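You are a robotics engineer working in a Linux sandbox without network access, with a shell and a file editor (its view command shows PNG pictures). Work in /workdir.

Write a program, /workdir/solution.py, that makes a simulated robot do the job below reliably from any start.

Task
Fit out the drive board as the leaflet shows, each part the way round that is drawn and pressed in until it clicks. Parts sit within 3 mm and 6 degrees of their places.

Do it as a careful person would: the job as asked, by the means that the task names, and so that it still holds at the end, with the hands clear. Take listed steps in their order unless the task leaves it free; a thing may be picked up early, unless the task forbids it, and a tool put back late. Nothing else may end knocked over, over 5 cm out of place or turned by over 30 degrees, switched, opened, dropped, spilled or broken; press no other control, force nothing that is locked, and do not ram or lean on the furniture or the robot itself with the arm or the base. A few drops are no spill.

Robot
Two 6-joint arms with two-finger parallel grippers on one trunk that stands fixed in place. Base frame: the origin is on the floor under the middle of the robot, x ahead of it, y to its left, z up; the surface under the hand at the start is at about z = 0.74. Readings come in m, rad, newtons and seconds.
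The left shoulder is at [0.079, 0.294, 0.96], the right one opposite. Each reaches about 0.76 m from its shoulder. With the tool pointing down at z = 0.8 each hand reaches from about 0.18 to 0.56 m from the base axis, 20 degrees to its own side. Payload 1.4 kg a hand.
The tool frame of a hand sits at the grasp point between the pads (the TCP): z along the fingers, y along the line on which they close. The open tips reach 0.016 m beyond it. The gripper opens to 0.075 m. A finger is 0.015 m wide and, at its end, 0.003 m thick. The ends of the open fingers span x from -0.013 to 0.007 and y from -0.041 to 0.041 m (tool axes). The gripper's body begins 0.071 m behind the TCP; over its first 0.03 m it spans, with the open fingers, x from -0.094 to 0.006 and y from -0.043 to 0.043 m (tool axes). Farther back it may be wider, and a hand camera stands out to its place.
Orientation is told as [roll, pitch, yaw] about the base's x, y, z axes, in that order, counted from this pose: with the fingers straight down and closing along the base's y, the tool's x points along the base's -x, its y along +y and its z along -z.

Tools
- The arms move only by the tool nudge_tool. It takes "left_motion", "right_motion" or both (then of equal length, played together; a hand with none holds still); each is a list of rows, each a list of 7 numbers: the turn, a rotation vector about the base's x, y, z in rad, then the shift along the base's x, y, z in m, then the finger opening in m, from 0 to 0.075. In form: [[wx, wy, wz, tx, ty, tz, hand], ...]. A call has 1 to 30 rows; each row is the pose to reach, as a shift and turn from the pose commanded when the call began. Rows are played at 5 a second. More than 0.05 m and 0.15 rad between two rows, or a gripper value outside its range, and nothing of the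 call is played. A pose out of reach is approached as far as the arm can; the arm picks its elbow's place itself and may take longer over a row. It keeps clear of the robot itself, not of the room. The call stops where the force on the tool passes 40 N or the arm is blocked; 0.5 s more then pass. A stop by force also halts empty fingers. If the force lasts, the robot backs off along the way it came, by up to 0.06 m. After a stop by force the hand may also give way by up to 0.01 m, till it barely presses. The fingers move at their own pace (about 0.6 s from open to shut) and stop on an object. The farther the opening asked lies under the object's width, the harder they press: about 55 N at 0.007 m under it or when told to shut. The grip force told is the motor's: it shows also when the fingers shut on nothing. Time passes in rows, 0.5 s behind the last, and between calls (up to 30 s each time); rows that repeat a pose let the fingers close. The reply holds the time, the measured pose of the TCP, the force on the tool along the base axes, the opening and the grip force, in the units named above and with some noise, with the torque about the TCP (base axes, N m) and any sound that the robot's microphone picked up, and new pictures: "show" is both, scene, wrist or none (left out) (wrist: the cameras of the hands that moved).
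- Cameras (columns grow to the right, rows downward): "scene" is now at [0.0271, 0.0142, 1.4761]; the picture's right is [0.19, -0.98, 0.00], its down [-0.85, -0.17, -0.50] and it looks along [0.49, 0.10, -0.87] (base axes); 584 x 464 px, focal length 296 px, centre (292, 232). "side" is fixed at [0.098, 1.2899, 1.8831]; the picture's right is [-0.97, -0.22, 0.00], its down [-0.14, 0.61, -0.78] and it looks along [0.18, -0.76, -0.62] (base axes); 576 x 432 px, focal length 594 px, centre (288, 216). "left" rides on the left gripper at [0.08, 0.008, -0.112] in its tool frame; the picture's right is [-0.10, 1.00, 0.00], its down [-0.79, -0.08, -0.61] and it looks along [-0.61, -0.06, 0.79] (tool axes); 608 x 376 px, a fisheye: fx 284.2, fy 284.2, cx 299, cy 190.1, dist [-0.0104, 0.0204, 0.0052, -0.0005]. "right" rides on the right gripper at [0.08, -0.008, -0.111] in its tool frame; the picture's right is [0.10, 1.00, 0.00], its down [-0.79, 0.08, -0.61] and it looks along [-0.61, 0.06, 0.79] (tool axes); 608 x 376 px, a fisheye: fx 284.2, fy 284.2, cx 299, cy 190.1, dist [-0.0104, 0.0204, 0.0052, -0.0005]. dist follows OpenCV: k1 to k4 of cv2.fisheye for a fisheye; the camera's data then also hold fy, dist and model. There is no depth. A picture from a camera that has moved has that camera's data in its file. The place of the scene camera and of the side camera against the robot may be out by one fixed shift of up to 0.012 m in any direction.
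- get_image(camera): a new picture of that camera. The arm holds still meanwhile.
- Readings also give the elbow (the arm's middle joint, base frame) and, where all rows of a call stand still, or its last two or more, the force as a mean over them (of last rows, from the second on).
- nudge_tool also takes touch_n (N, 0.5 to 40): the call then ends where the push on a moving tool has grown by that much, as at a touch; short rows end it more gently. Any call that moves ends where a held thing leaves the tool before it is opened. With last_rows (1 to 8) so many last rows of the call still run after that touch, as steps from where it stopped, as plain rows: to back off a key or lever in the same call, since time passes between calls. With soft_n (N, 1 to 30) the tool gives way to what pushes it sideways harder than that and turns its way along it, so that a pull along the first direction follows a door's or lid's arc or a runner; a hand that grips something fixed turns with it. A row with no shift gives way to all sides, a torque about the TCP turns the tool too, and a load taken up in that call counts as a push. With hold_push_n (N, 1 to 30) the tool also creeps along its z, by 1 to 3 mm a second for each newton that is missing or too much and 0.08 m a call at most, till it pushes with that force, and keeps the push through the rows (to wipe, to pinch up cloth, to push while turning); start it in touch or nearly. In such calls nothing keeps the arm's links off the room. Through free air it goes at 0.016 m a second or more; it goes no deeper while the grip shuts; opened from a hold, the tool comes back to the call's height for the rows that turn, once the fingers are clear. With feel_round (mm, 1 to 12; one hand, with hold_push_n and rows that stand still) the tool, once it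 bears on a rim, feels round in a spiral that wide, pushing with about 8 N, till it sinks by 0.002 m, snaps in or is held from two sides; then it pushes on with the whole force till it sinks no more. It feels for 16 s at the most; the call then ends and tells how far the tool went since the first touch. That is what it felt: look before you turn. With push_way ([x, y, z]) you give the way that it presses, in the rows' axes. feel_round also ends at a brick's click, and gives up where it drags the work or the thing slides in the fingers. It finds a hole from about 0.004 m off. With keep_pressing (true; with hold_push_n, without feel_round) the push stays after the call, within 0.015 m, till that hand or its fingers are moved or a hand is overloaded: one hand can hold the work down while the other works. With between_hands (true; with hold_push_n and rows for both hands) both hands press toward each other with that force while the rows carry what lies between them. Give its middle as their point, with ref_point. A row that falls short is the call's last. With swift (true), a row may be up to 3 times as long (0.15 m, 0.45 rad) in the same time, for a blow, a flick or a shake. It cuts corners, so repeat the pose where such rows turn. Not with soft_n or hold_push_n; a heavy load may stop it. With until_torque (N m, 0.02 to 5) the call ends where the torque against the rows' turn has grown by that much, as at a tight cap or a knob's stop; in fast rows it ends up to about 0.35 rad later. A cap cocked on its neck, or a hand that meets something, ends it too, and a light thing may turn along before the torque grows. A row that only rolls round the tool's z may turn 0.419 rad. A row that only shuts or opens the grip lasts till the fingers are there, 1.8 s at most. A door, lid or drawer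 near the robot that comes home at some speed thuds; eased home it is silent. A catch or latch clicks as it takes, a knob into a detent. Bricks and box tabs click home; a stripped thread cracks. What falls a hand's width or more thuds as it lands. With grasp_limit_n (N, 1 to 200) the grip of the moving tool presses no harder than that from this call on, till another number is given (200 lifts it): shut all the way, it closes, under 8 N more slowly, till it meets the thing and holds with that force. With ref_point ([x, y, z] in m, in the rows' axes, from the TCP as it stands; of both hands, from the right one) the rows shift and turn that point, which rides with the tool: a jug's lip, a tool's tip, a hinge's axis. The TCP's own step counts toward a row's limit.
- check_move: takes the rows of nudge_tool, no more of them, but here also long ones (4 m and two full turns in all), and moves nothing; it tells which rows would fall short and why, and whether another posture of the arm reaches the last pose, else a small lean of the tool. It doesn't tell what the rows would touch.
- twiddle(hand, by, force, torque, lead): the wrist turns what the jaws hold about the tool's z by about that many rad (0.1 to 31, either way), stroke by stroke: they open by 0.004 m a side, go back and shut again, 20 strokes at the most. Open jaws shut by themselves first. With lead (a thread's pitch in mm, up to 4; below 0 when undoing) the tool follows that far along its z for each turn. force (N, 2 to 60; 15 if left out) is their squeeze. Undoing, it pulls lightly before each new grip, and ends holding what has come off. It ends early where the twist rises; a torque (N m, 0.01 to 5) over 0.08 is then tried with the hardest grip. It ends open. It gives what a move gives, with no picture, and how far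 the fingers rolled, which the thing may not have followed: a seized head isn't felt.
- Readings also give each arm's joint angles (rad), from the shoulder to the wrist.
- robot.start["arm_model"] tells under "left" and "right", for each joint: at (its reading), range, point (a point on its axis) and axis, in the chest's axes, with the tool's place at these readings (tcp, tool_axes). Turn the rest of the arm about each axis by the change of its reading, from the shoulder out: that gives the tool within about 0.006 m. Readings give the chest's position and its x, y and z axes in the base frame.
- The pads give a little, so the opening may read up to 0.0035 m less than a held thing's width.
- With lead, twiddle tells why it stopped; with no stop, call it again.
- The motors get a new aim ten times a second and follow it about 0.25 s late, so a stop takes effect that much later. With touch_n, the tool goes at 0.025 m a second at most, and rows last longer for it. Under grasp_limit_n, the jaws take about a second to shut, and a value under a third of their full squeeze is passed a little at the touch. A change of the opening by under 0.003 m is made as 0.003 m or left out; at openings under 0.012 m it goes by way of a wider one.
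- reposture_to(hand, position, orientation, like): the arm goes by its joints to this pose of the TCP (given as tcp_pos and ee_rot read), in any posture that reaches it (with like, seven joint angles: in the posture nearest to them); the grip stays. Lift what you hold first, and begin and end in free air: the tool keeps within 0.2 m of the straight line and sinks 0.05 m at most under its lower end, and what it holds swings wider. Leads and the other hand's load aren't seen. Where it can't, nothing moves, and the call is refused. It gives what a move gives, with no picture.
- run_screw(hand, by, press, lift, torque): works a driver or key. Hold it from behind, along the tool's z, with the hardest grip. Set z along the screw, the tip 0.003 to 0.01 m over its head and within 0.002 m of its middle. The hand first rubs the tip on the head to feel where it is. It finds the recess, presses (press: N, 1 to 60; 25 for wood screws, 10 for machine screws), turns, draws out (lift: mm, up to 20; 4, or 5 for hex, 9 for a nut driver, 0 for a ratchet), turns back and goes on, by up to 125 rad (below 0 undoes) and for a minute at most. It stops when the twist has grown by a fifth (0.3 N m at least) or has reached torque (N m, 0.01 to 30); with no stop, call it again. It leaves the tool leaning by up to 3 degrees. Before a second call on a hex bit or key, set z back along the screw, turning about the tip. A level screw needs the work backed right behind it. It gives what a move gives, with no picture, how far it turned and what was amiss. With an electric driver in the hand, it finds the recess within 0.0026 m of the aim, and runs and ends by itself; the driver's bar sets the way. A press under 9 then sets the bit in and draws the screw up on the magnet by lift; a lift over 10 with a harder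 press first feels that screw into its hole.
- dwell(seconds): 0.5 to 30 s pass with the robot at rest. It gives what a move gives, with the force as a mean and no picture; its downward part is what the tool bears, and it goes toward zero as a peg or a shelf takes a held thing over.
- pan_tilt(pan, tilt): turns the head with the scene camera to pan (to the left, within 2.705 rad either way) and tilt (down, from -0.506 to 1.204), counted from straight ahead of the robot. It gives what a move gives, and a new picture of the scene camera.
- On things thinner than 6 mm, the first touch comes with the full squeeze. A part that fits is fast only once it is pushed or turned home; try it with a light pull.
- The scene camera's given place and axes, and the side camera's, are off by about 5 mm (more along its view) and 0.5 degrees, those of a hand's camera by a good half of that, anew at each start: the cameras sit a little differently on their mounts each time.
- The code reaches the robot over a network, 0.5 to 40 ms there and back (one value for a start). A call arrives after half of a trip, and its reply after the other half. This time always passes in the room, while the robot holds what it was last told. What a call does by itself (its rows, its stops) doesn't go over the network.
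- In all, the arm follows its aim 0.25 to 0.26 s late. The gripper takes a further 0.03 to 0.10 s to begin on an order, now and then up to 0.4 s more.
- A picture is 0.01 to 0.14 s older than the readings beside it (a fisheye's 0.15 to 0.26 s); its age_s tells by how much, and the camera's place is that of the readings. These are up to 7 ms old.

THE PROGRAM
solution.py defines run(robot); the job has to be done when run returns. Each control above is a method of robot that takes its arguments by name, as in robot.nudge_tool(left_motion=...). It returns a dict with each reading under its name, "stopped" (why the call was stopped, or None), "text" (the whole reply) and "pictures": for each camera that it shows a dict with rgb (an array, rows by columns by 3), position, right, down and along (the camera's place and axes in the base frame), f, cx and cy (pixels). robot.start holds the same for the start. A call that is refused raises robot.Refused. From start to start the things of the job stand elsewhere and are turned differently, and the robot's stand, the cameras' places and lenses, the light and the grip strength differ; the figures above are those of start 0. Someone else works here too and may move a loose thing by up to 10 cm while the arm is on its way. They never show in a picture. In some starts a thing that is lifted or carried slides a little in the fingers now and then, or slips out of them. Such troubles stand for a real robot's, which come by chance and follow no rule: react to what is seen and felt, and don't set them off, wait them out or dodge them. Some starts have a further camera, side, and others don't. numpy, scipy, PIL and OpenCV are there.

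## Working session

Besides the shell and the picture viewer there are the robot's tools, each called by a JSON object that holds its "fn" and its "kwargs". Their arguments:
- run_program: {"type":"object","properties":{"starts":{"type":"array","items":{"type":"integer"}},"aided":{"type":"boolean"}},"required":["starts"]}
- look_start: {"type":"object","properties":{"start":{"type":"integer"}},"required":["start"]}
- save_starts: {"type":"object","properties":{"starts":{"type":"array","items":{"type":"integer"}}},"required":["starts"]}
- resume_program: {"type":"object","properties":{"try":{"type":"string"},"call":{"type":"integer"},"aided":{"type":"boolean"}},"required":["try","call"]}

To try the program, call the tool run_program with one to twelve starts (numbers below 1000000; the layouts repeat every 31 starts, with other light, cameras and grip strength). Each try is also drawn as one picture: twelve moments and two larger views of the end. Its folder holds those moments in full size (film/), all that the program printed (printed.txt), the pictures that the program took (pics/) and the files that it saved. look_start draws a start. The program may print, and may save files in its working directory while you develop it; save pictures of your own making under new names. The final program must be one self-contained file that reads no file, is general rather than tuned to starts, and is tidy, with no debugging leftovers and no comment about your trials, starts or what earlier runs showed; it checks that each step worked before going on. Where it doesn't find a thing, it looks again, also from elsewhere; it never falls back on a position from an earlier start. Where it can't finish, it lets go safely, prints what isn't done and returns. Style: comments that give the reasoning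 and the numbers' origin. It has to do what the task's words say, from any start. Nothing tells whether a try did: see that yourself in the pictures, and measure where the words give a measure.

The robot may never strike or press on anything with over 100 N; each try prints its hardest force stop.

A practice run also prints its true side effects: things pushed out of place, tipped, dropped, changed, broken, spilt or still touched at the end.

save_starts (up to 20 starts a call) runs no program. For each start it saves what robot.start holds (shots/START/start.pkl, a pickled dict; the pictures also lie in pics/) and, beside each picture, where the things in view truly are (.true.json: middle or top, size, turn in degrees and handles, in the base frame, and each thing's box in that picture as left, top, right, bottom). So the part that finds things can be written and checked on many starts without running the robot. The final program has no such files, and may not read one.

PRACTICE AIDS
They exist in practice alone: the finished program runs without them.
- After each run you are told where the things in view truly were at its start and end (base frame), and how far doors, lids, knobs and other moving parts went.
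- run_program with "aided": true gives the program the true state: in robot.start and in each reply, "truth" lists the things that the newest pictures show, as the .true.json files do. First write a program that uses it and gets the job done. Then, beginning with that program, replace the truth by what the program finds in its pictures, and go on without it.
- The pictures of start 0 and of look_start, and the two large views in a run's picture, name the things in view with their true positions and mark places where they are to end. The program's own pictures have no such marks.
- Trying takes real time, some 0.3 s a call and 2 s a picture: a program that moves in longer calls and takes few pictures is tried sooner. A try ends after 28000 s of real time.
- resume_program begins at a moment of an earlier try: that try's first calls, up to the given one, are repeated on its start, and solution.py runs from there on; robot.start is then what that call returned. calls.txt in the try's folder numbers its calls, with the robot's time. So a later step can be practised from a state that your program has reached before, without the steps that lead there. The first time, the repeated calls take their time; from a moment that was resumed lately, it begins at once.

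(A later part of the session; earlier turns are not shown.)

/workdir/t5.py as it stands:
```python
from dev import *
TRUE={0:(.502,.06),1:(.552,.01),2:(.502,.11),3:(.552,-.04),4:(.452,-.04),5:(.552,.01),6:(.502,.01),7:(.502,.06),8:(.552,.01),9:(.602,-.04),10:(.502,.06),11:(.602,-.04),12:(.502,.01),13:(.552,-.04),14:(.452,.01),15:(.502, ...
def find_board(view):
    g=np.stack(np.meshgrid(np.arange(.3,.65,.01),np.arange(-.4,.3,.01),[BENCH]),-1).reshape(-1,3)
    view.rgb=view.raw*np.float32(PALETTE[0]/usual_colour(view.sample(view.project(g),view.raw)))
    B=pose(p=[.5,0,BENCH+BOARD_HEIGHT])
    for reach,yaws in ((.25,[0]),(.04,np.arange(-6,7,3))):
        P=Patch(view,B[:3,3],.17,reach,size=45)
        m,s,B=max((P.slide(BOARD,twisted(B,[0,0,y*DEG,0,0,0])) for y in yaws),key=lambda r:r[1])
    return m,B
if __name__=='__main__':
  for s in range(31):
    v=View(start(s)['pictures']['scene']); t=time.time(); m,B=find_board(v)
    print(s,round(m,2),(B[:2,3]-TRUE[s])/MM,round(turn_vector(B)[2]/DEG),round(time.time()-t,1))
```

```bash
cd /workdir && cat src/e_arm.py
```

```text
# ---------------------------------------------------------------- the arms
# Lengths and joint ranges are those of robot.start["arm_model"]. Joints are counted here as: swing of the arm's
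# plane, shoulder, elbow, wrist pitch, wrist yaw and roll.

SIDES = dict(left=1, right=-1)
DOWN = np.diag([-1.0, 1.0, -1.0])
UPPER_ARM, FOREARM, FOREARM_BEND = 0.264, np.hypot(0.245, 0.06), np.arctan2(0.06, 0.245)
LINKS = np.array([(0, 0, 0), (0.02, 0, 0), (0, 0, UPPER_ARM), (0.245, 0, 0.06), (0, 0, -0.074), (0, 0, 0)])
AXES = np.array([EZ, EY, EY, EY, EX, EZ])
ZEROS = np.array([0, 0, np.pi / 2, np.pi / 2, 0, 0])
WRIST_TO_TOOL = pose(DOWN, (-0.044, 0, -0.1663))
LOWEST = np.array([-2.58, -1.535, FOREARM_BEND, -1.535, -1.535, -2.059])
HIGHEST = np.array([2.58, 2.059, 3.054, 1.535, 1.535, 2.059])
# Rough masses (kg) and their places in each link. They only give the pattern of the sag, whose size is fitted.
MASSES = np.array([0, 1.24, 0.85, 0.46, 0.35, 0.6])
MASS_PLACES = np.array([(0, 0, 0), (0, 0, 0.13), (0.12, 0, 0.055), (0.02, 0, -0.05), (0, 0, -0.03), (0, 0, -0.085)])
WIDEST = 0.075


def shoulder(side):
    return np.array([0.06, 0.3 * side, 0.96])


def aimed(heading, lean):
    """The tool's axes with the fingers leaning from straight down toward the heading, camera underneath."""
    return turn(EZ * heading) @ turn(-EY * lean) @ DOWN


def link_frames(side, q):
    frames = [pose(p=shoulder(side))]
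    for link, axis, angle in zip(LINKS, AXES, q - ZEROS):
        frames.append(frames[-1] @ pose(turn(axis * angle), link))
    return np.array(frames[1:] + [frames[-1] @ WRIST_TO_TOOL])


def joints_for(side, T):
    """Joint angles for a tool pose or a stack of them. Beyond its reach the elbow comes out straight."""
    wrist = T @ inverse(WRIST_TO_TOOL)
    x, y, z = np.moveaxis(wrist[..., :3, 3] - shoulder(side), -1, 0)
    swing = np.arctan2(y, x)
    c, s = np.cos(swing)[..., None], np.sin(swing)[..., None]
    out, across = c * wrist[..., 0, :] + s * wrist[..., 1, :], c * wrist[..., 1, :] - s * wrist[..., 0, :]
    pitch = np.arctan2(out[..., 2], wrist[..., 2, 2])
    r, z = np.hypot(x, y) - 0.02 + 0.074 * np.sin(pitch), z + 0.074 * np.cos(pitch)
    bend = np.arccos(np.clip((r * r + z * z - UPPER_ARM ** 2 - FOREARM ** 2) / (2 * UPPER_ARM * FOREARM), -1, 1))
    lift = np.arctan2(r, z) - np.arctan2(FOREARM * np.sin(bend), UPPER_ARM + FOREARM * np.cos(bend))
    elbow = bend + FOREARM_BEND
    return np.stack([swing, lift, elbow, pitch + np.pi - lift - elbow,
                     np.arcsin(np.clip(-across[..., 2], -1, 1)), np.arctan2(across[..., 0], across[..., 1])], -1)


def slack(q):
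    """How far (rad) a posture is from the nearest joint stop. The elbow counts from 0.3 rad short of straight."""
    return np.minimum(q - LOWEST - [0, 0, 0.3, 0, 0, 0], HIGHEST - q).min(-1)


class Errors:
    """How one arm's true tool pose differs from its readings, learnt from its camera's views of the board.

    Each joint has an offset, a sag under its load, play that the load takes up, and a scale error. The arm's foot may
    be shifted, and the tool a little shifted and turned on the wrist.
    """

    USUAL = np.r_[np.zeros(6), 0, 0.0005, 0.0005, 0.0045, 0.0125, 0, np.zeros(21)]
    SPREAD = np.r_[0.02, 0.02, 0.02, 0.04, 0.04, 0.04, 1e-6, 0.001, 0.001, 0.004, 0.006, 0.006, np.full(6, 0.003),
                   np.full(6, 0.003), 0.008, 0.008, 0.003, np.full(3, 0.005), np.full(3, 0.0007)]
    # What the model leaves unexplained, from one posture to the next.
    SCATTER = np.diag(np.r_[np.full(3, 0.15 * DEG), np.full(3, 0.5 * MM)] ** 2)

    def __init__(self, side):
        self.side, self.values, self.sights = side, self.USUAL.copy(), []
        self.covariance = np.diag(self.SPREAD ** 2)

    def posture(self, reading):
        """The joint angles of a reading, and what each of a joint's four errors is multiplied with there."""
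        q = joints_for(self.side, reading)
        frames = link_frames(self.side, q)[:6]
        places = np.array([carry(F, p) for F, p in zip(frames, MASS_PLACES)])
        loads = np.array([np.cross(-9.81 * MASSES[j:] @ (places[j:] - F[:3, 3]), EZ) @ F[:3, :3] @ AXES[j]
                          for j, F in enumerate(frames)])
        return q, np.array([np.ones(6), loads, np.tanh(loads / 0.1), q - [0, 0.7, 1.6, 0.3, 0, 0]])

    def predict(self, q, factors):
        """The true tool pose, and its twist for a change of each value."""
        frames = link_frames(self.side, q + (self.values[:24].reshape(4, 6) * factors).sum(0))
        T = frames[6] @ pose(turn(self.values[27:30]), self.values[30:])
        axes = np.einsum("jab,jb->ja", frames[:6, :3, :3], AXES)
        by_joint = np.c_[axes, np.cross(axes, T[:3, 3] - frames[:6, :3, 3])].T
        slopes = np.hstack([by_joint * f for f in factors] + [np.eye(6)[:, 3:], np.kron(np.eye(2), T[:3, :3])])
        return shifted(T, self.values[24:27]), slopes

    def true(self, reading):
        return self.predict(*self.posture(reading))[0]

    def doubt(self, reading):
        slopes = self.predict(*self.posture(reading))[1]
        return slopes @ self.covariance @ slopes.T + self.SCATTER

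    def reading_for(self, T):
        reading = T
        for _ in range(3):
            reading = twisted(reading, twist_between(self.true(reading), T))
        return reading

    def learn(self, reading, T, covariance):
        """Take in one more measured tool pose and fit the values again; sights that don't agree count less."""
        self.sights.append((*self.posture(reading), T, np.linalg.inv(covariance + self.SCATTER)))
        for attempt in range(3):
            normal, pull = np.diag(self.SPREAD ** -2.0), (self.USUAL - self.values) / self.SPREAD ** 2
            for q, factors, seen, weight in self.sights:
                predicted, slopes = self.predict(q, factors)
                miss = twist_between(predicted, seen)
                weight = weight / (1 + (attempt > 0) * miss @ weight @ miss / 25)
                normal, pull = normal + slopes.T @ weight @ slopes, pull + slopes.T @ weight @ miss
            self.covariance = np.linalg.inv(normal)
            self.values = self.values + self.covariance @ pull


class Trouble(Exception):
    """A step didn't go as planned; the caller looks again and tries anew."""


class Arm:
    """One arm. Poses that come in and go out are true ones; readings stay inside."""

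    def __init__(self, robot, name):
        self.robot, self.name, self.side = robot, name, SIDES[name]
        self.errors = Errors(self.side)
        self.jaws, self.gain = WIDEST, np.ones(3)
        self.take(robot.start)
        self.mount = inverse(self.reading) @ View(robot.start["pictures"][name]).told

    def take(self, reply):
        self.reply = reply
        R = Rotation.from_euler("xyz", reply[self.name + "_ee_rot"]).as_matrix() @ DOWN
        self.reading = pose(R, reply[self.name + "_tcp_pos"])
        self.opening = reply[self.name + "_width"]
        self.force = np.array(reply.get(self.name + "_mean force", reply[self.name + "_wrist_force"]))

    @property
    def T(self):
        return self.errors.true(self.reading)

    def play(self, twists, jaws=None, **options):
        self.jaws = self.jaws if jaws is None else float(np.clip(jaws, 0, WIDEST))
        rows = [[*map(float, twist), self.jaws] for twist in twists]
        self.take(self.robot.nudge_tool(**{self.name + "_motion": rows}, **options))
        return self.reply

    def wait(self, rows=1, jaws=None, **options):
        return self.play(np.zeros((rows, 6)), jaws, **options)

    def shift(self, twist, step=0.04, rest=0, **options):
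        """A straight move by a twist, in rows of at most that length, with some rows of rest at the end."""
        count = int(max(np.linalg.norm(twist[3:]) / step, np.linalg.norm(twist[:3]) / (3 * step))) + 1
        count = min(count, 30 - rest)
        return self.play(np.minimum(np.arange(1, count + rest + 1) / count, 1)[:, None] * twist, **options)

    def follow(self, readings, jaws=None):
        """Go through poses in free air. Rows count from the last reading, which also takes out the arm's droop."""
        while len(readings):
            twists = np.array([twist_between(self.reading, T) for T in readings[:30]])
            twists = twists[np.cumsum(np.linalg.norm(twists[:, :3], axis=1) > 1.6) == 0]
            reply = self.play(twists, jaws)
            distance, angle = gap(self.reading, readings[len(twists) - 1])
            if reply["stopped"] or distance > 0.02 or angle > 0.1:
                raise Trouble(f"the {self.name} arm fell short of its way")
            readings = readings[len(twists):]
            readings = between(self.reading, readings[0]) + readings[1:] if readings else []

    def go(self, T, step=0.04, within=0.002, jaws=None):
        """A straight move in free air, repeated until the readings are near enough."""
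        target = self.errors.reading_for(T)
        for attempt in range(4):
            distance, angle = gap(self.reading, target)
            if attempt and distance < within and angle < 12 * within:
                break
            self.follow(between(self.reading, target, step), jaws)

    def picture(self):
        """A view from the hand's camera. One row of rest first, as the picture is 0.26 s older than the readings."""
        view = View(self.wait(show="wrist")["pictures"][self.name], gain=self.gain)
        view.reading, view.opening = self.reading, self.opening
        self.place(view)
        return view

    def place(self, view):
        view.T = self.errors.true(view.reading) @ self.mount
        view.hand = seen_hand(inverse(self.mount), view.opening)

    def fit_mount(self, views):
        """The camera sits a few millimetres off its given place. Its own open fingers show where."""
        for view in views:
            view.T, view.hand = self.mount, []
        fingers = both_fingers(views[0].opening)
        self.mount = inverse(fit_edges(views, fingers, np.eye(4), stiffness(0.05, 3), (), (12, 6, 3)).T) @ self.mount


def between(A, B, step=0.04):
    """Poses from A to B in steps that a row may take."""
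    twist = twist_between(A, B)
    count = int(max(np.linalg.norm(twist[3:]) / step, np.linalg.norm(twist[:3]) / (3 * step))) + 1
    return [twisted(A, twist * (k + 1) / count) for k in range(count)]
```

```bash
cd /workdir && cat src/f_plan.py
```

```text
# ---------------------------------------------------------------- room for the hand


def surface_points(solids, spacing):
    """Points about that far apart (mm) on the edges and faces of convex solids."""
    points = []
    for s in solids:
        for a, b, c in s.points[ConvexHull(s.points).simplices]:
            n = int(max(np.linalg.norm(b - a), np.linalg.norm(c - a)) / (0.3 * spacing * MM)) + 1
            u, v = np.array([(i, j) for i in range(n + 1) for j in range(n + 1 - i)]).T[..., None] / n
            points.append(a + u * (b - a) + v * (c - a))
    points = np.vstack([s.points for s in solids] + points)
    corners = sum(len(s.points) for s in solids)
    spread = np.unique(np.round(points / (spacing * MM)), axis=0, return_index=True)[1]
    return points[np.union1d(np.arange(corners), spread)]


# The hand's outline as the other hand's camera shows it from the side, and as the robot's description gives it.
TIP_RINGS = [(16, 3, 7, -7), (4.5, 5, 7, -13), (-14, 8.5, 7, -33.5)]
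ROOT_RINGS = [(-14, 8.5, 7, -33.5), (-32.5, 16, 7, -53.5), (-39.5, 19, 7, -63.5)], [(-40, 19, 7, -64), (-46, 23, 7, -94), (-62, 24, 7, -94)]
TIP = surface_points(finger_solids(1, TIP_RINGS), 6)
ROOT = surface_points(finger_solids(1, ROOT_RINGS[0]) + finger_solids(1, ROOT_RINGS[1]), 16)
BODY = surface_points([box((-94, 7), 86, (-101, -62), "finger"), box((-72, -16), 56, (-190, -101), "finger"),
                       box((-16, 70), 10, (-130, -118), "finger"), box((67, 95), 40, (-126, -98), "finger")], 18)


def hand_points(opening):
    """Points on the finger tips, and on the rest of the hand, in the tool's frame."""
    def pair(points):
        points = points + EY * opening / 2
        return np.vstack([points, points * [1, -1, 1]])
    return pair(TIP), np.vstack([pair(ROOT), BODY])


class Relief:
    """The height of everything on the bench, on a 1 mm grid. What is above it can be reached from straight above."""

    CORNER, SIZE = np.array([-0.1, -0.9]), (1200, 1800)

    def __init__(self, scene):
        self.heights, self.grown = np.full(self.SIZE, BENCH, np.float32), {}
        solids = [carry(T, s.points) for shape, T in scene for s in shape.solids]
        for points in sorted(solids, key=lambda p: p[:, 2].max()):
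            outline = cv2.convexHull(np.int32(np.round((points[:, 1::-1] - self.CORNER[::-1]) / MM)))
            cv2.fillConvexPoly(self.heights, outline, float(points[:, 2].max()))

    def room(self, points, margin):
        """How high the lowest of the points (last but one axis) is over anything within the margin (mm) beside it."""
        if margin not in self.grown:
            disc = cv2.getStructuringElement(cv2.MORPH_ELLIPSE, (2 * margin + 1,) * 2)
            self.grown[margin] = cv2.dilate(self.heights, disc)
        i, j = (np.clip(((points[..., k] - self.CORNER[k]) / MM + 0.5).astype(int), 0, self.SIZE[k] - 1) for k in (0, 1))
        return (points[..., 2] - self.grown[margin][i, j]).min(-1)

    def free_spots(self, region, count):
        """Places on the bare bench within a region (rows of its corners) that are farthest from anything else."""
        inside = np.zeros(self.SIZE, np.uint8)
        cv2.fillConvexPoly(inside, np.int32((region[:, 1::-1] - self.CORNER[::-1]) / MM), 1)
        room = cv2.distanceTransform(np.uint8(self.heights < BENCH + MM), cv2.DIST_L2, 5) * inside
        spots = []
        while len(spots) < count and room.max() > 30:
            i, j = np.unravel_index(room.argmax(), room.shape)
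            spots.append(np.r_[self.CORNER + np.array([i, j]) * MM, BENCH])
            cv2.circle(room, (int(j), int(i)), 70, 0, -1)
        return spots


def arm_points(side, q):
    """Middles of balls, 50 mm in radius, that cover the forearm and the wrist's motors."""
    frames = link_frames(side, q)
    forearm = [frames[2, :3, 3] + f * (frames[3, :3, 3] - frames[2, :3, 3]) for f in (0.4, 0.6, 0.8, 1)]
    return np.array(forearm + [frames[4, :3, 3], carry(frames[4], (0.04, 0, 0))])


# ---------------------------------------------------------------- ways to hold a part


def inside_solid(solid, points, margin):
    return (points @ solid.planes[:, :3].T + solid.planes[:, 3] < margin).all(-1)


class Holds:
    """The ways to hold one kind of part: tool poses in the part's frame, with the width and a cost for each.

    The jaws close on two faces of a block, and the tool may lean any way about that axis. For each lean the pads are
    laid as far over the faces as the bench, in each resting pose, and the socket allow.
    """

    def __init__(self, kind):
        depth = max(seat.depth for seat in SEATS if seat.kind is kind)
        floors = np.array([T[2] for T, _ in kind.rests])
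        found = []
        for (block, axis), sign, lean in itertools.product(kind.grips, (1, -1), np.arange(-180, 180, 5) * DEG):
            low, high = block.points.min(0), block.points.max(0)
            closing, other = np.eye(3)[axis], np.eye(3)[1 - axis]
            way = other * np.sin(lean) - EZ * np.cos(lean)
            R = np.c_[np.cross(sign * closing, way), sign * closing, way]
            width, size = (high - low)[axis], (high - low)[[1 - axis, 2]]

            def grid(reach, step):
                spans = [np.arange(-(r // step), r // step + 0.5) * step for r in reach]
                return (low + high) / 2 + np.array(list(itertools.product(*spans))) @ [other, EZ]

            places = grid(size / 2 + 8 * MM, 1.5 * MM) - 9 * MM * way
            x, _, z = np.moveaxis((grid(size / 2, 1.5 * MM) - places[:, None]) @ R / MM, -1, 0)
            covered = (z < 16) & (z > -6) & (x < 7) & (x > np.interp(z, (-14, 4.5, 16), (-33.5, -13, -7)))
            area = covered.sum(1) * 1.5 ** 2
            # A push goes straight through pads that lie over the block's middle; beside it, it would turn the part.
            lever = np.abs(((x * (R[:, 0] @ other) + z * (R[:, 2] @ other)) * covered).sum(1) / np.maximum(covered.sum(1), 1)
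                           + (places - (low + high) / 2) @ other / MM)
            cost = 60 / np.clip(area, 1, 200) + 0.04 * lever
            places, cost = places[area > 30], cost[area > 30]
            tips, rest = (points @ R.T for points in hand_points(width + 2 * MM))
            for solid in kind.shape.solids:
                sticks_out = np.abs(solid.points[:, axis] - (low + high)[axis] / 2).max() > width / 2 + 0.1 * MM
                if sticks_out:
                    cost[inside_solid(solid, places[:, None] + tips, 1.5 * MM).any(1)] = np.inf
            room = np.minimum((tips @ floors[:, :3].T).min(0), (rest @ floors[:, :3].T).min(0) - 3 * MM)
            room = np.c_[places @ floors[:, :3].T + floors[:, 3] + room, places[:, 2] + tips[:, 2].min() - depth - MM]
            chosen = set()
            for pair, need in itertools.product(itertools.combinations_with_replacement(room.T, 2), (1.5 * MM, 5 * MM)):
                fitting = np.where(np.minimum(*pair) > need, cost, np.inf)
                if len(fitting) and fitting.min() < np.inf:
                    chosen.add(fitting.argmin())
            found += [(pose(R, places[k]), width, cost[k], room[k, :-1] > MM) for k in chosen]
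        self.T, self.width, self.cost, self.clears_bench = (np.array(column) for column in zip(*found))


@functools.cache
def holds_of(kind):
    return Holds(kind)


# ---------------------------------------------------------------- choosing arm, hold and regrasps

HOVER = 0.04  # the hand comes straight down, and goes straight up, over this height
REGRASP = 2.5  # the cost of setting a part down once, against 1 for a tight or far-stretched grasp


def pose_costs(arm, relief, tools, widths):
    """The cost of each tool pose: 0 at ease, more near a joint's stop or other things, infinite where it can't be."""
    read = tools.copy()
    read[:, :3, 3] -= arm.errors.values[24:27]
    ease = slack(joints_for(arm.side, read) - arm.errors.values[:6])
    read[:, 2, 3] += 0.6 * HOVER
    ease = np.minimum(ease, slack(joints_for(arm.side, read) - arm.errors.values[:6]))
    cost = np.where(ease > 0.02, 1.5 * np.exp(-np.maximum(ease, 0) / 0.1), np.inf)
    for width in np.unique(widths):
        for play, tip_margin, margin, height, price in ((7, 2, 6, 3.5 * MM, np.inf), (14, 4, 14, 8 * MM, 0.7)):
            which = np.flatnonzero((widths == width) & (cost < np.inf))
            T = np.float32(tools[which])
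            tips, rest = (np.float32(points) @ T[:, :3, :3].transpose(0, 2, 1) + T[:, None, :3, 3]
                          for points in hand_points(width + play * MM))
            cost[which[(relief.room(tips, tip_margin) < MM) | (relief.room(rest, margin) < height)]] += price
    return cost


class Plan:
    """The cheapest ways to bring a part to its seat, straight or by setting it down on the bench and taking it anew.

    A part that lies on its side is taken with the hand leaning about 30 degrees one way and put in with it leaning
    about 60 degrees the other way. That works from one direction only, so most parts are first turned on the bench.
    """

    def __init__(self, arms, kind, seat_pose, relief, spots):
        self.arms, self.kind, self.relief, self.holds = arms, kind, relief, holds_of(kind)
        self.goals = [seat_pose @ pose(turn(EZ * a)) for a in (0, np.pi)[:1 + kind.either_way]]
        self.spots, self.stages = spots, None
        self.to_go = np.array([self.seat_costs(arm, self.holds.T, self.holds.width).min(0) for arm in arms]) + self.holds.cost

    def seat_costs(self, arm, holds, widths):
        """A leaning hand pushes less straight and sees the socket at a flatter angle."""
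        return np.array([pose_costs(arm, self.relief, goal @ holds, widths) + 1.5 * (1 + holds[:, 2, 2])
                         for goal in self.goals])

    def add_stages(self):
        """Resting poses on free spots, each with the cost of going on from it, by three rounds of value iteration."""
        stages, costs = [], []
        for number, (rest, tip) in enumerate(self.kind.rests):
            usable = np.flatnonzero(self.holds.clears_bench[:, number])
            if tip < 20 * DEG or not len(usable):
                continue
            rest = shifted(rest, -carry(rest, self.kind.middle) * [1, 1, 0])
            poses = np.array([pose(turn(EZ * a), spot) @ rest for spot in self.spots for a in np.arange(0, 360, 20) * DEG])
            tools = (poses[:, None] @ self.holds.T[usable]).reshape(-1, 4, 4)
            cost = np.full((len(poses), len(self.arms), len(self.holds.T)), np.inf)
            for k, arm in enumerate(self.arms):
                widths = np.tile(self.holds.width[usable], len(poses))
                cost[:, k, usable] = pose_costs(arm, self.relief, tools, widths).reshape(len(poses), -1) + 0.1 / tip
            stages.append(poses)
            costs.append(cost)
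        self.stages, costs = np.concatenate(stages), np.concatenate(costs)
        for _ in range(3):
            self.onward = (costs + self.to_go).min((1, 2)) + REGRASP
            self.to_go = np.minimum(self.to_go, (costs + self.onward[:, None, None]).min(0) + self.holds.cost)

    def pick(self, T, dislike=0):
        """The best arm and hold for the part at pose T, and the cost of all that follows."""
        here = np.array([pose_costs(arm, self.relief, T @ self.holds.T, self.holds.width) for arm in self.arms]) + dislike
        if self.stages is None and self.spots and (here + self.to_go).min() > REGRASP + 1:
            self.add_stages()
        k, hold = np.unravel_index((here + self.to_go).argmin(), here.shape)
        return (here + self.to_go).min(), self.arms[k], hold

    def destination(self, arm, hold, width, may_seat=True):
        """Where to take a part that is truly held like this: its pose there, and whether that is the seat."""
        seating = self.seat_costs(arm, hold[None], np.array([width]))[:, 0] + (0 if may_seat else np.inf)
        if seating.min() < REGRASP + 1.5:
            return self.goals[seating.argmin()], True
        if self.stages is None:
            self.add_stages()
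        # If the part has slid so that the fingers would touch down first, it is let go from a little higher.
        for drop in (0, 0.003, 0.008, 0.02):
            tools = self.stages @ hold
            tools[:, 2, 3] += drop + MM
            costs = pose_costs(arm, self.relief, tools, np.full(len(tools), width)) + np.minimum(self.onward, 30)
            if costs.min() < np.inf:
                break
        if seating.min() < costs.min():
            return self.goals[seating.argmin()], True
        if costs.min() == np.inf:
            raise Trouble("there is no place to set the part down")
        return shifted(self.stages[costs.argmin()], EZ * drop), False
```

```bash
cd /workdir && cat src/g_bench.py src/h_job.py
```

```text
# ---------------------------------------------------------------- what is where

# The robot's own mounting slab and the feet of its arms, in the base frame.
ROBOT = Shape([box((-70, 175), 930, (740, 880), "grey", edges=False)]
              + [box((0, 125), about(y, 120), (880, 1050), "grey", edges=False) for y in (-300, 300)])
# The work area about the board, in its frame. Beside it stand the tools of other jobs, up to 0.1 m tall.
AREA = np.array([(-0.245, -0.43, 0), (0.26, -0.43, 0), (0.26, 0.37, 0), (-0.245, 0.37, 0)])
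NEIGHBOURS = Shape([box((-140, 400), ys, (-28, 72), "grey", edges=False) for ys in ((-800, -455), (425, 800))])
MAT = Shape([box((-240, 150), (-440, 280), (-29, -28), "mat", edges=False)])
BENCH_TOP = Shape([box((-255, 230), (-440, 390), (-29, -28), "mat", edges=False)])
CONVINCING = 0.0
LEAFLET_SLOPE = np.tan(60 * DEG)


class Thing:
    def __init__(self, kind, T):
        self.kind, self.T, self.seat = kind, T, None

    @property
    def middle(self):
        return carry(self.T, self.kind.middle)


def bench_grid(xs, ys):
    return np.stack(np.broadcast_arrays(xs[:, None], ys[None], BENCH), -1)


class Bench:
    """The robot's knowledge of the work place. All poses are in one frame, which is tied to the board once found."""

    def __init__(self):
        self.board, self.things, self.leaflets = None, [], Shape([box(1, 1, 1, "white")])

    def scene(self, *without):
        return [(BOARD, self.board)] + [(t.kind.shape, t.T) for t in self.things if t not in without]

    def relief(self, *without):
        fixed = [(ROBOT, np.eye(4))]
        if self.board is not None:
            fixed += [(NEIGHBOURS, self.board), (self.leaflets, np.eye(4))] + self.scene(*without)
        return Relief(fixed)

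    def find_board(self, view):
        """The board's place to about 0.02 m, from the head's camera. Most of the bench ahead is mat."""
        ahead = bench_grid(np.arange(0.3, 0.65, 0.01), np.arange(-0.4, 0.3, 0.01)).reshape(-1, 3)
        view.rgb = view.raw * np.float32(PALETTE[MAT_FACE] / usual_colour(view.sample(view.project(ahead), view.raw)))
        T = pose(p=(0.5, 0, BENCH + BOARD_HEIGHT))
        for reach, turns in ((0.25, [0]), (0.04, range(-9, 10, 3))):
            patch = Patch(view, T[:3, 3], 0.17, reach, size=45)
            mean, _, T = max((patch.slide(BOARD, twisted(T, np.r_[EZ * a * DEG, 0, 0, 0])) for a in turns),
                             key=lambda match: match[1])
        self.board = T
        return mean

    def balance(self, view):
        """Scale the picture's colours so that the mat, and the board where it fills the view, look as usual."""
        height, width = view.raw.shape[:2]
        uv = np.stack(np.meshgrid(np.arange(5, width, 9), np.arange(5, height, 9)), -1).reshape(-1, 2)
        uv = uv[view.shows(uv, 25)]
        faces = faces_of(cast(view.with_hand(self.scene() + [(MAT, self.board)]), view.T[:3, 3], view.rays(uv)))
        colours = view.raw[uv[:, 1], uv[:, 0]]
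        on_mat, on_board = faces == MAT_FACE, faces == PCB_FACE
        if on_mat.sum() > 40:
            gain = PALETTE[MAT_FACE] / usual_colour(colours[on_mat])
        elif on_board.sum() > 40:
            gain = view.gain * PALETTE[PCB_FACE, 1] / np.median(colours[on_board, 1] * view.gain[1])
        else:
            gain = view.gain
        view.gain = gain
        view.rgb = view.raw * np.float32(gain)

    def aim_at_board(self, view):
        """Turn a camera whose direction is some degrees off till the board is where the picture shows it."""
        for reach in (0.07, 0.015):
            patch = Patch(view, self.board[:3, 3], 0.17, reach, size=50)
            sight = unit(self.board[:3, 3] - view.T[:3, 3])
            rolls = [turn(sight * a * reach / 0.07 * DEG) for a in range(-8, 9, 2)]
            found = [(patch.best(BOARD, pose(R @ self.board[:3, :3], self.board[:3, 3])), R) for R in rolls]
            (_, _, pixel), roll = max(found, key=lambda pair: pair[0][1])
            view.T = pose(roll.T @ turn(np.cross(view.rays(pixel)[0], sight)) @ view.T[:3, :3], view.T[:3, 3])

    def locate_camera(self, arm, view, others=(), reaches=(4, 2)):
        """Fit the board in a hand's picture. That gives the camera's true pose, which the arm learns from."""
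        tool = view.T @ inverse(arm.mount)
        lever = np.eye(6)
        lever[3:, :3] = np.cross(self.board[:3, 3] - tool[:3, 3], np.eye(3))
        doubt = 4 * lever @ arm.errors.doubt(view.reading) @ lever.T
        loose = [(t.kind.shape, t.T) for t in self.things] + list(others)
        fit = fit_edges([view], BOARD, self.board, np.linalg.inv(doubt), loose, reaches)
        if fit.share > 0.2 and fit.share * fit.count > 40:
            view.T = self.board @ inverse(fit.T) @ view.T
            covariance = np.linalg.inv(lever.T @ fit.information @ lever + stiffness(30, 100))
            arm.errors.learn(view.reading, view.T @ inverse(arm.mount), covariance)
            return fit
        return None

    def spots(self, view, kind, *without):
        """Points on the bench or the board where a picture shows a kind's colour unexplained, with their strength."""
        height, width = view.raw.shape[:2]
        uv = np.stack(np.meshgrid(np.arange(0, width, 2), np.arange(0, height, 2)), -1)
        scene = self.scene(*without)
        key = (id(view.T), len(scene))
        if view.backdrop[0] != key:
            rays = view.rays(uv)
            hits = cast(view.with_hand([(BENCH_TOP, self.board)] + scene), view.T[:3, 3], rays)
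            view.backdrop = key, rays, hits
        _, rays, hits = view.backdrop
        tones, faces = tone(view.rgb[::2, ::2]), faces_of(hits).reshape(uv.shape[:2])
        usable = view.shows(uv) & ((hits[1] >= 0) & (hits[1] <= len(scene))).reshape(uv.shape[:2])
        face = 2 * MATERIALS.index(kind.colour)
        own = np.maximum(likeness(tones, face), likeness(tones, face + 1))
        other = np.maximum.reduce([likeness(tones, f) for f in (MAT_FACE, MAT_SHADE, np.maximum(faces, 0))])
        blur = 0.007 * view.f[0] / 2 / max(1.2 * (view.T[2, 3] - BENCH), 0.15)
        strength = cv2.GaussianBlur(np.float32(usable * own / (own + 3 * other + 0.2)), (0, 0), blur)
        peaks = (strength == cv2.dilate(strength, np.ones((7, 7)))) & (strength > 0.08) & usable
        return [(strength.flat[k], view.T[:3, 3] + rays[k] * (hits[0][k] + 0.008 / min(rays[k, 2], -0.3)))
                for k in np.flatnonzero(peaks)]

    def visible_share(self, view, point, radius, others):
        ring = point + radius * np.array([(0, 0, 0.3), (1, 0, 0), (-1, 0, 0), (0, 1, 0), (0, -1, 0)])
        to = ring - view.T[:3, 3]
        depth = cast(view.with_hand(others), view.T[:3, 3], unit(to))[0]
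        return (view.shows(view.project(ring), 5) & (depth > np.linalg.norm(to, axis=1) - radius)).mean()

    def best_views(self, views, point, radius, others, count):
        worth = [self.visible_share(v, point, radius, others) ** 3 / np.linalg.norm(v.T[:3, 3] - point) for v in views]
        return [views[k] for k in np.argsort(worth)[::-1][:count] if worth[k] > 0.3 * max(worth)]

    def examine(self, kind, point, views, *without, reach=0.02):
        """The likeliest pose of a thing of that kind near a point, and how well it explains the pictures (0 to 1)."""
        others = self.scene(*without)
        views = self.best_views(views, point + 0.005 * EZ, 0.6 * min(kind.radius, 0.04), others, 3)
        if not views:
            return 0, None
        floor = BENCH + (BOARD_HEIGHT if self.over_board(point) else 0) + kind.raised
        guesses = []
        for rest, tip in kind.distinct_rests:
            middle = carry(rest, kind.middle)
            patch = Patch(views[0], np.r_[point[:2], floor + middle[2]], kind.radius, reach, others)
            for heading in np.arange(0, 360, 15) * DEG:
                T = pose(turn(EZ * heading), np.r_[point[:2], floor]) @ shifted(rest, -middle * [1, 1, 0])
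                guesses.append(patch.slide(kind.shape, T)[1:])
        guesses.sort(key=lambda guess: -guess[0])
        found = []
        for _, T in guesses[:6]:
            T = fit_part(views, kind, T, stiffness((0.5, 0.5, 8), (4, 4, 0.7)), others, (6, 3)).T
            found.append((agreement(views, kind, T, others), T))
        return max(found, key=lambda pair: pair[0])

    def over_board(self, point):
        return (np.abs(carry(inverse(self.board), point)[:2]) < (0.092, 0.125)).all()

    def search(self, kind, views, count, *without):
        """Up to that many things of a kind that the pictures show and that are not known yet, the clearest first."""
        spots = sorted((spot for view in views for spot in self.spots(view, kind, *without)), key=lambda spot: -spot[0])
        known = [t for t in self.things if t not in without and t.kind.colour == kind.colour]
        tried, found = [], []
        for _, point in spots:
            near = [np.linalg.norm((point - t.middle)[:2]) < 0.8 * t.kind.radius for t in known + [t for _, t in found]]
            if any(near) or any(np.linalg.norm((point - p)[:2]) < 0.018 for p in tried):
                continue
            tried.append(point)
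            score, T = self.examine(kind, point, views, *without, reach=max(0.02, 0.9 * kind.radius))
            if score > CONVINCING:
                found.append((score, Thing(kind, T)))
            if len(tried) >= count + 3:
                break
        found.sort(key=lambda pair: -pair[0])
        return found


def fit_part(views, kind, T, prior, others, reaches):
    """fit_edges with the prior taken about the part's middle and not about its origin."""
    lever = np.eye(6)
    lever[3:, :3] = np.cross(T[:3, :3] @ kind.middle, np.eye(3))
    return fit_edges(views, kind.shape, T, lever.T @ prior @ lever, others, reaches)


def agreement(views, kind, T, others):
    """How well a pose explains the pictures, by its colours and by its edges."""
    colours, edges = [], []
    for view in views:
        colours.append(Patch(view, carry(T, kind.middle), kind.radius, MM, others).best(kind.shape, T)[0])
        found = Edges(view, kind.shape, T, others, 2)
        edges.append(found.match(T, 1.0)[1][~found.crease])
    return 0.2 * np.mean(colours) + np.hstack(edges).sum() / max(len(np.hstack(edges)), 20)


# ---------------------------------------------------------------- getting about


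def raised(side, T, height):
    """The pose lifted to at least that height, and drawn toward the shoulder as far as the reach demands."""
    T = shifted(T, EZ * max(height - T[2, 3], 0))
    for _ in range(15):
        if slack(joints_for(side, T)) > 0:
            return T
        T = shifted(T, 0.01 * unit((shoulder(side) - T[:3, 3]) * [1, 1, 0]))
    return None


def swing_between(side, A, B):
    """Poses from A to B with all joints turning evenly, in steps that a row may take."""
    a, b = joints_for(side, A), joints_for(side, B)
    fine = [link_frames(side, a + f * (b - a))[6] for f in np.linspace(0, 1, 80)]
    way = [A]
    for T, ahead in zip(fine[1:], fine[2:]):
        distance, angle = gap(way[-1], ahead)
        if distance > 0.04 or angle > 0.12:
            way.append(T)
    return way[1:] + [B]


def is_free(relief, side, T, hand):
    balls = arm_points(side, joints_for(side, T))
    return relief.room(carry(T, hand), 14) > 0.012 and relief.room(balls[balls[:, 0] > 0.2], 45) > 0.045


def travel(arm, T, relief, load=(), jaws=None):
    """Up, across and down to a pose, at the least height that clears everything. Load: held points, in the tool's frame."""
    hand = np.vstack([*hand_points(arm.opening), *hand_points(jaws or arm.opening), np.reshape(load, (-1, 3))])
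    for height in BENCH + np.array([0.05, 0.08, 0.11, 0.14, 0.18, 0.23, 0.3]):
        A, B = raised(arm.side, arm.T, height), raised(arm.side, T, height)
        if A is None or B is None:
            continue
        across = swing_between(arm.side, A, B)
        if all(is_free(relief, arm.side, P, hand) for P in [A] + across):
            way = between(arm.T, A)[:None if gap(arm.T, A)[0] > MM else 0] + across
            way += between(B, T)[:None if gap(B, T)[0] > MM else 0]
            arm.follow([arm.errors.reading_for(P) for P in way], jaws)
            return
    raise Trouble(f"there is no free way for the {arm.name} arm")


def viewpoints(arm, point, distance, relief, heading, lean=0.0):
    """Free tool poses that show a point from that distance, just clear of the finger tips; the most wanted first."""
    sight = distance * np.array([0, -np.sin(12 * DEG), np.cos(12 * DEG)])
    hand, found = np.vstack(hand_points(WIDEST)), []
    for h, a in itertools.product(np.arange(-120, 121, 15) * DEG, np.arange(-20, 41, 10) * DEG):
        R = aimed(h, a)
        T = pose(R, point - R @ carry(arm.mount, sight))
        if slack(joints_for(arm.side, T)) > 0.15 and is_free(relief, arm.side, shifted(T, -0.01 * EZ), hand):
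            found.append((abs(h - heading) + 2.5 * abs(a - lean), T))
    return [T for _, T in sorted(found, key=lambda pair: pair[0])]


def parking(side):
    return pose(aimed(0.6 * side, 0), (0.27, 0.46 * side, 1.0))
```

```bash
cd /workdir && cat dev.py ex4.py t6.py t7.py t9.py; ls runs runs/*8* | head -50
```

```text
import os
os.environ['OMP_NUM_THREADS']=os.environ['OPENBLAS_NUM_THREADS']='1'
import glob,pickle,time,sys
for _f in sorted(glob.glob('/workdir/src/*.py')): exec(compile(open(_f).read(),_f,'exec'))
from mont import mont
from truths import truth
np.set_printoptions(precision=2,suppress=True,linewidth=200)
def load(n,name='log.pkl'): return pickle.load(open(glob.glob(f'/workdir/runs/{n:03d}_*/{name}')[0],'rb'))
def pic(d): return list(d['pictures'].values())[0]
def overlay(view,items,others=(),f=3,box=None,pad=14,gamma=.75):
    im=(255*(np.clip(view.rgb,0,255)/255)**gamma).astype(np.uint8)[...,::-1]
    Es=[Edges(view,s,T,others,2) for s,T in items]
    if box is None:
        uv=np.vstack([view.project(carry(T,s.corners)) for s,T in items]); box=(*(uv.min(0)-pad),*(uv.max(0)+pad))
    x0,y0,x1,y1=[int(v) for v in np.clip(box,0,[im.shape[1]-8,im.shape[0]-8,im.shape[1],im.shape[0]])]
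    x1=max(x1,x0+8); y1=max(y1,y0+8)
    if f>20: f=f/max(x1-x0,y1-y0)
    im=cv2.resize(np.ascontiguousarray(im[y0:y1,x0:x1]),None,fx=f,fy=f,interpolation=cv2.INTER_CUBIC)
    for E,(s,T) in zip(Es,items):
        if not len(E.uv): continue
        w=E.match(T,1.)[1]
        for u,a in zip(E.uv,w):
            q=((u-[x0,y0]+.5)*f-.5)
            cv2.circle(im,(int(q[0]*8),int(q[1]*8)),8,(255,255,0) if a>.3 else (255,0,255),-1,cv2.LINE_AA,3)
    return im
R0=np.diag([-1.,1,-1])
def tool(d,h): return pose(Rotation.from_euler('xyz',d[h+'_ee_rot']).as_matrix()@R0,d[h+'_tcp_pos'])
def start(s): return pickle.load(open(f'/workdir/shots/{s}/start.pkl','rb'))
MOUNT0={'left':pose(Rotation.from_matrix([[-0.0975, -0.7867, -0.6096], [0.9952, -0.077, -0.0599], [0.0002, -0.6125, 0.7905]]).as_matrix(),[.0801,.00785,-.1111]),'right':pose(Rotation.from_matrix([[0.0974, -0.7868, -0.6095], [0.9952, 0.0771, 0.0595], [0.0002, -0.6124, 0.7905]]).as_matrix(),[.0801,-.00785,-.1107])}
def mount_of(ds,h):
    vs=[View(d['pictures'][h],MOUNT0[h]) for d in ds]
    f=fit_edges(vs,both_fingers(.075),np.eye(4),stiffness(.05,3),(),(12,6,3))
    return inverse(f.T)@MOUNT0[h]
def hview(d,h,M,T=None):
    v=View(d['pictures'][h],T); v.hand=seen_hand(inverse(M),d[h+'_width']); return v
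def loads(n,s,name='log.pkl'): return pickle.load(open(f'/workdir/runs/{n:03d}_start{s}/{name}','rb'))
import pickle
def run(robot):
    log=[]; bench=Bench(); arms=[Arm(robot,n) for n in SIDES]; R=bench.relief()
    for a in arms: travel(a,parking(a.side),R)
    d=robot.pan_tilt(pan=0.0,tilt=1.0); log.append(('scene',d)); bench.find_board(View(d['pictures']['scene'])); R=bench.relief()
    log.append(('board',bench.board))
    for a in arms:
        s=a.side
        for (x,y),dist,head,lean in (((-.16,.22),.3,20,0),((.07,.17),.3,-15,0),((-.13,.03),.3,0,0),((-.02,.06),.27,-85,10)):
            p=carry(bench.board,(x,s*y,-BOARD_HEIGHT))
            V=viewpoints(a,p,dist,R,s*head*DEG,lean*DEG)
            try:
                travel(a,V[0],R); a.picture(); log.append((a.name,a.reply))
            except (Trouble,IndexError) as e: print(a.name,x,y,repr(e),a.reply['text'][-200:])
        travel(a,parking(s),R)
    a=arms[0]
    rows=[[*map(float,twist_between(a.reading,pose(aimed(0,.6),p))),.075] for p in ([.4,.17,.9],[.36,.17,.8],[.34,.17,.8],[.32,.17,.8],[.30,.17,.8],[.28,.17,.8],[.26,.17,.8])]
    d=robot.check_move(left_motion=rows); log.append(('check',d))
    pickle.dump(log,open('log.pkl','wb'))
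from dev import *
class Fake:
    def __init__(s,d): s.start=d
def replay(n,s,show=False):
    log=loads(n,s); bench=Bench(); scene=View(pic(log[0][1])); bench.find_board(scene); out=[]; arms={}
    for h in SIDES:
        ds=[d for t,d in log if t==h]; rb=Fake(ds[0]); a=Arm(rb,h); arms[h]=a; vs=[]
        for d in ds:
            rb.nudge_tool=lambda **k:d
            vs.append(a.picture())
        m0=a.mount
        for v in vs: bench.balance(v)
        a.fit_mount(vs)
        if show: print(s,h,'mount',(a.mount-m0)[:3,3]/MM)
        for k in (2,3,1,0):
            v=vs[k]; a.place(v); T0=v.T; bench.balance(v)
            if not a.errors.sights: bench.aim_at_board(v)
            T1=v.T; f=bench.locate_camera(a,v,reaches=(10,6,3,2))
            if show: print('  ',k,twist_between(T0,T1)[:3]/DEG,twist_between(T1,v.T)/[DEG,DEG,DEG,MM,MM,MM],f and (round(f.share,2),f.count),v.gain)
            bench.balance(v)
        out+=vs
    return bench,arms,out,scene,log
if __name__=='__main__':
    for s in (0,9,14,21,2,11):
        t=time.time(); r=replay(8,s,True); print(time.time()-t)
        cv2.imwrite(f'v/s{s}.png',mont([overlay(v,[(BOARD,r[0].board)],f=500) for v in r[2]],4))
from t6 import *
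from t5 import TRUE
ORDER=[(TRAY,1),(HOLDER,1),(CARD,1),(RED,3),(PURPLE,3),(BLUE,1),(GREEN,1),(YELLOW,1),(JUMPER,1),(RELAY,2)]
def check(s,bench,th):
    c=th.middle-bench.board[:3,3]+[*TRUE[s%31],.768]
    ts=[t for t in truth(s%31) if t['name'].split()[-1]==th.kind.name.split()[-1]]
    if not ts: return 'no truth'
    t=min(ts,key=lambda t:np.linalg.norm(t['centre']-c))
    yaw=np.arctan2(th.T[1,0],th.T[0,0])/DEG
    return f"err {np.round((c-t['centre'])/MM)} dyaw {(yaw-t['yaw']+90)%360-180:.0f} tilt {np.arccos(th.T[2,2])/DEG:.0f}/{t['tilt']}"
if __name__=='__main__':
  for s in map(int,sys.argv[2:]):
    bench,arms,views,scene,log=replay(int(sys.argv[1]),s); t0=time.time()
    for kind,n in ORDER:
        found=bench.search(kind,views,n)
        print(s,kind.name,[round(float(a),2) for a,_ in found],[check(s,bench,th) for a,th in found[:n]],round(time.time()-t0))
        bench.things+=[th for a,th in found[:n]]
    pickle.dump((bench.board,[(t.kind.name,t.T) for t in bench.things]),open(f'v/det{s}.pkl','wb'))
from t7 import *
KINDS={k.name:k for k in (TRAY,HOLDER,CARD,RED,PURPLE,BLUE,GREEN,YELLOW,JUMPER,RELAY,STAND)}
STAGE=np.array([(-.215,-.3,0),(.0,-.3,0),(.0,.27,0),(-.215,.27,0)])
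def desc(T,hold):
    t=T@hold; return f"lean {np.arccos(-t[2,2])/DEG*np.sign(-t[2,0]):.0f} head {np.arctan2(-t[0,1],t[1,1])/DEG:.0f}"
for s in map(int,sys.argv[1:]):
    B,th=pickle.load(open(f'v/det{s}.pkl','rb')); bench=Bench(); bench.board=B; bench.things=[Thing(KINDS[n],T) for n,T in th]
    card=[t for t in bench.things if t.kind is CARD][0]; bench.things.append(Thing(STAND,card.T@pose(p=-EZ*.008)))
    arms=[Arm(Fake(start(s)),h) for h in SIDES]
    for seat in SEATS:
        t0=time.time(); c=[t for t in bench.things if t.kind is seat.kind and t.seat is None][0]; txt=''
        R=bench.relief(c); P=Plan(arms,seat.kind,B@seat.T,R,R.free_spots(carry(B,STAGE),5)); T=c.T
        for k in range(4):
            cost,arm,h=P.pick(T)
            if cost==np.inf: txt+=' NONE'; break
            H=P.holds.T[h]; D,fin=P.destination(arm,H,P.holds.width[h])
            txt+=f' | {cost:.1f} {arm.name} w{P.holds.width[h]*1000:.0f} c{P.holds.cost[h]:.1f} {desc(T,H)} > {desc(D,H)}'; T=D
            if fin: break
        print(s,seat.kind.name,txt,round(time.time()-t0))
        c.T=B@seat.T; c.seat=seat
runs:
003_start5
004_start17
005_start17
006_start17
007_start17
008_start0
008_start11
008_start14
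008_start2
008_start21
008_start9

runs/008_start0:
calls.txt
film
film.png
log.pkl
pics
printed.txt
solution.py

runs/008_start11:
calls.txt
film
film.png
log.pkl
pics
printed.txt
solution.py

runs/008_start14:
calls.txt
film
film.png
log.pkl
pics
printed.txt
solution.py

runs/008_start2:
calls.txt
film
film.png
log.pkl
pics
printed.txt
solution.py

runs/008_start21:
```

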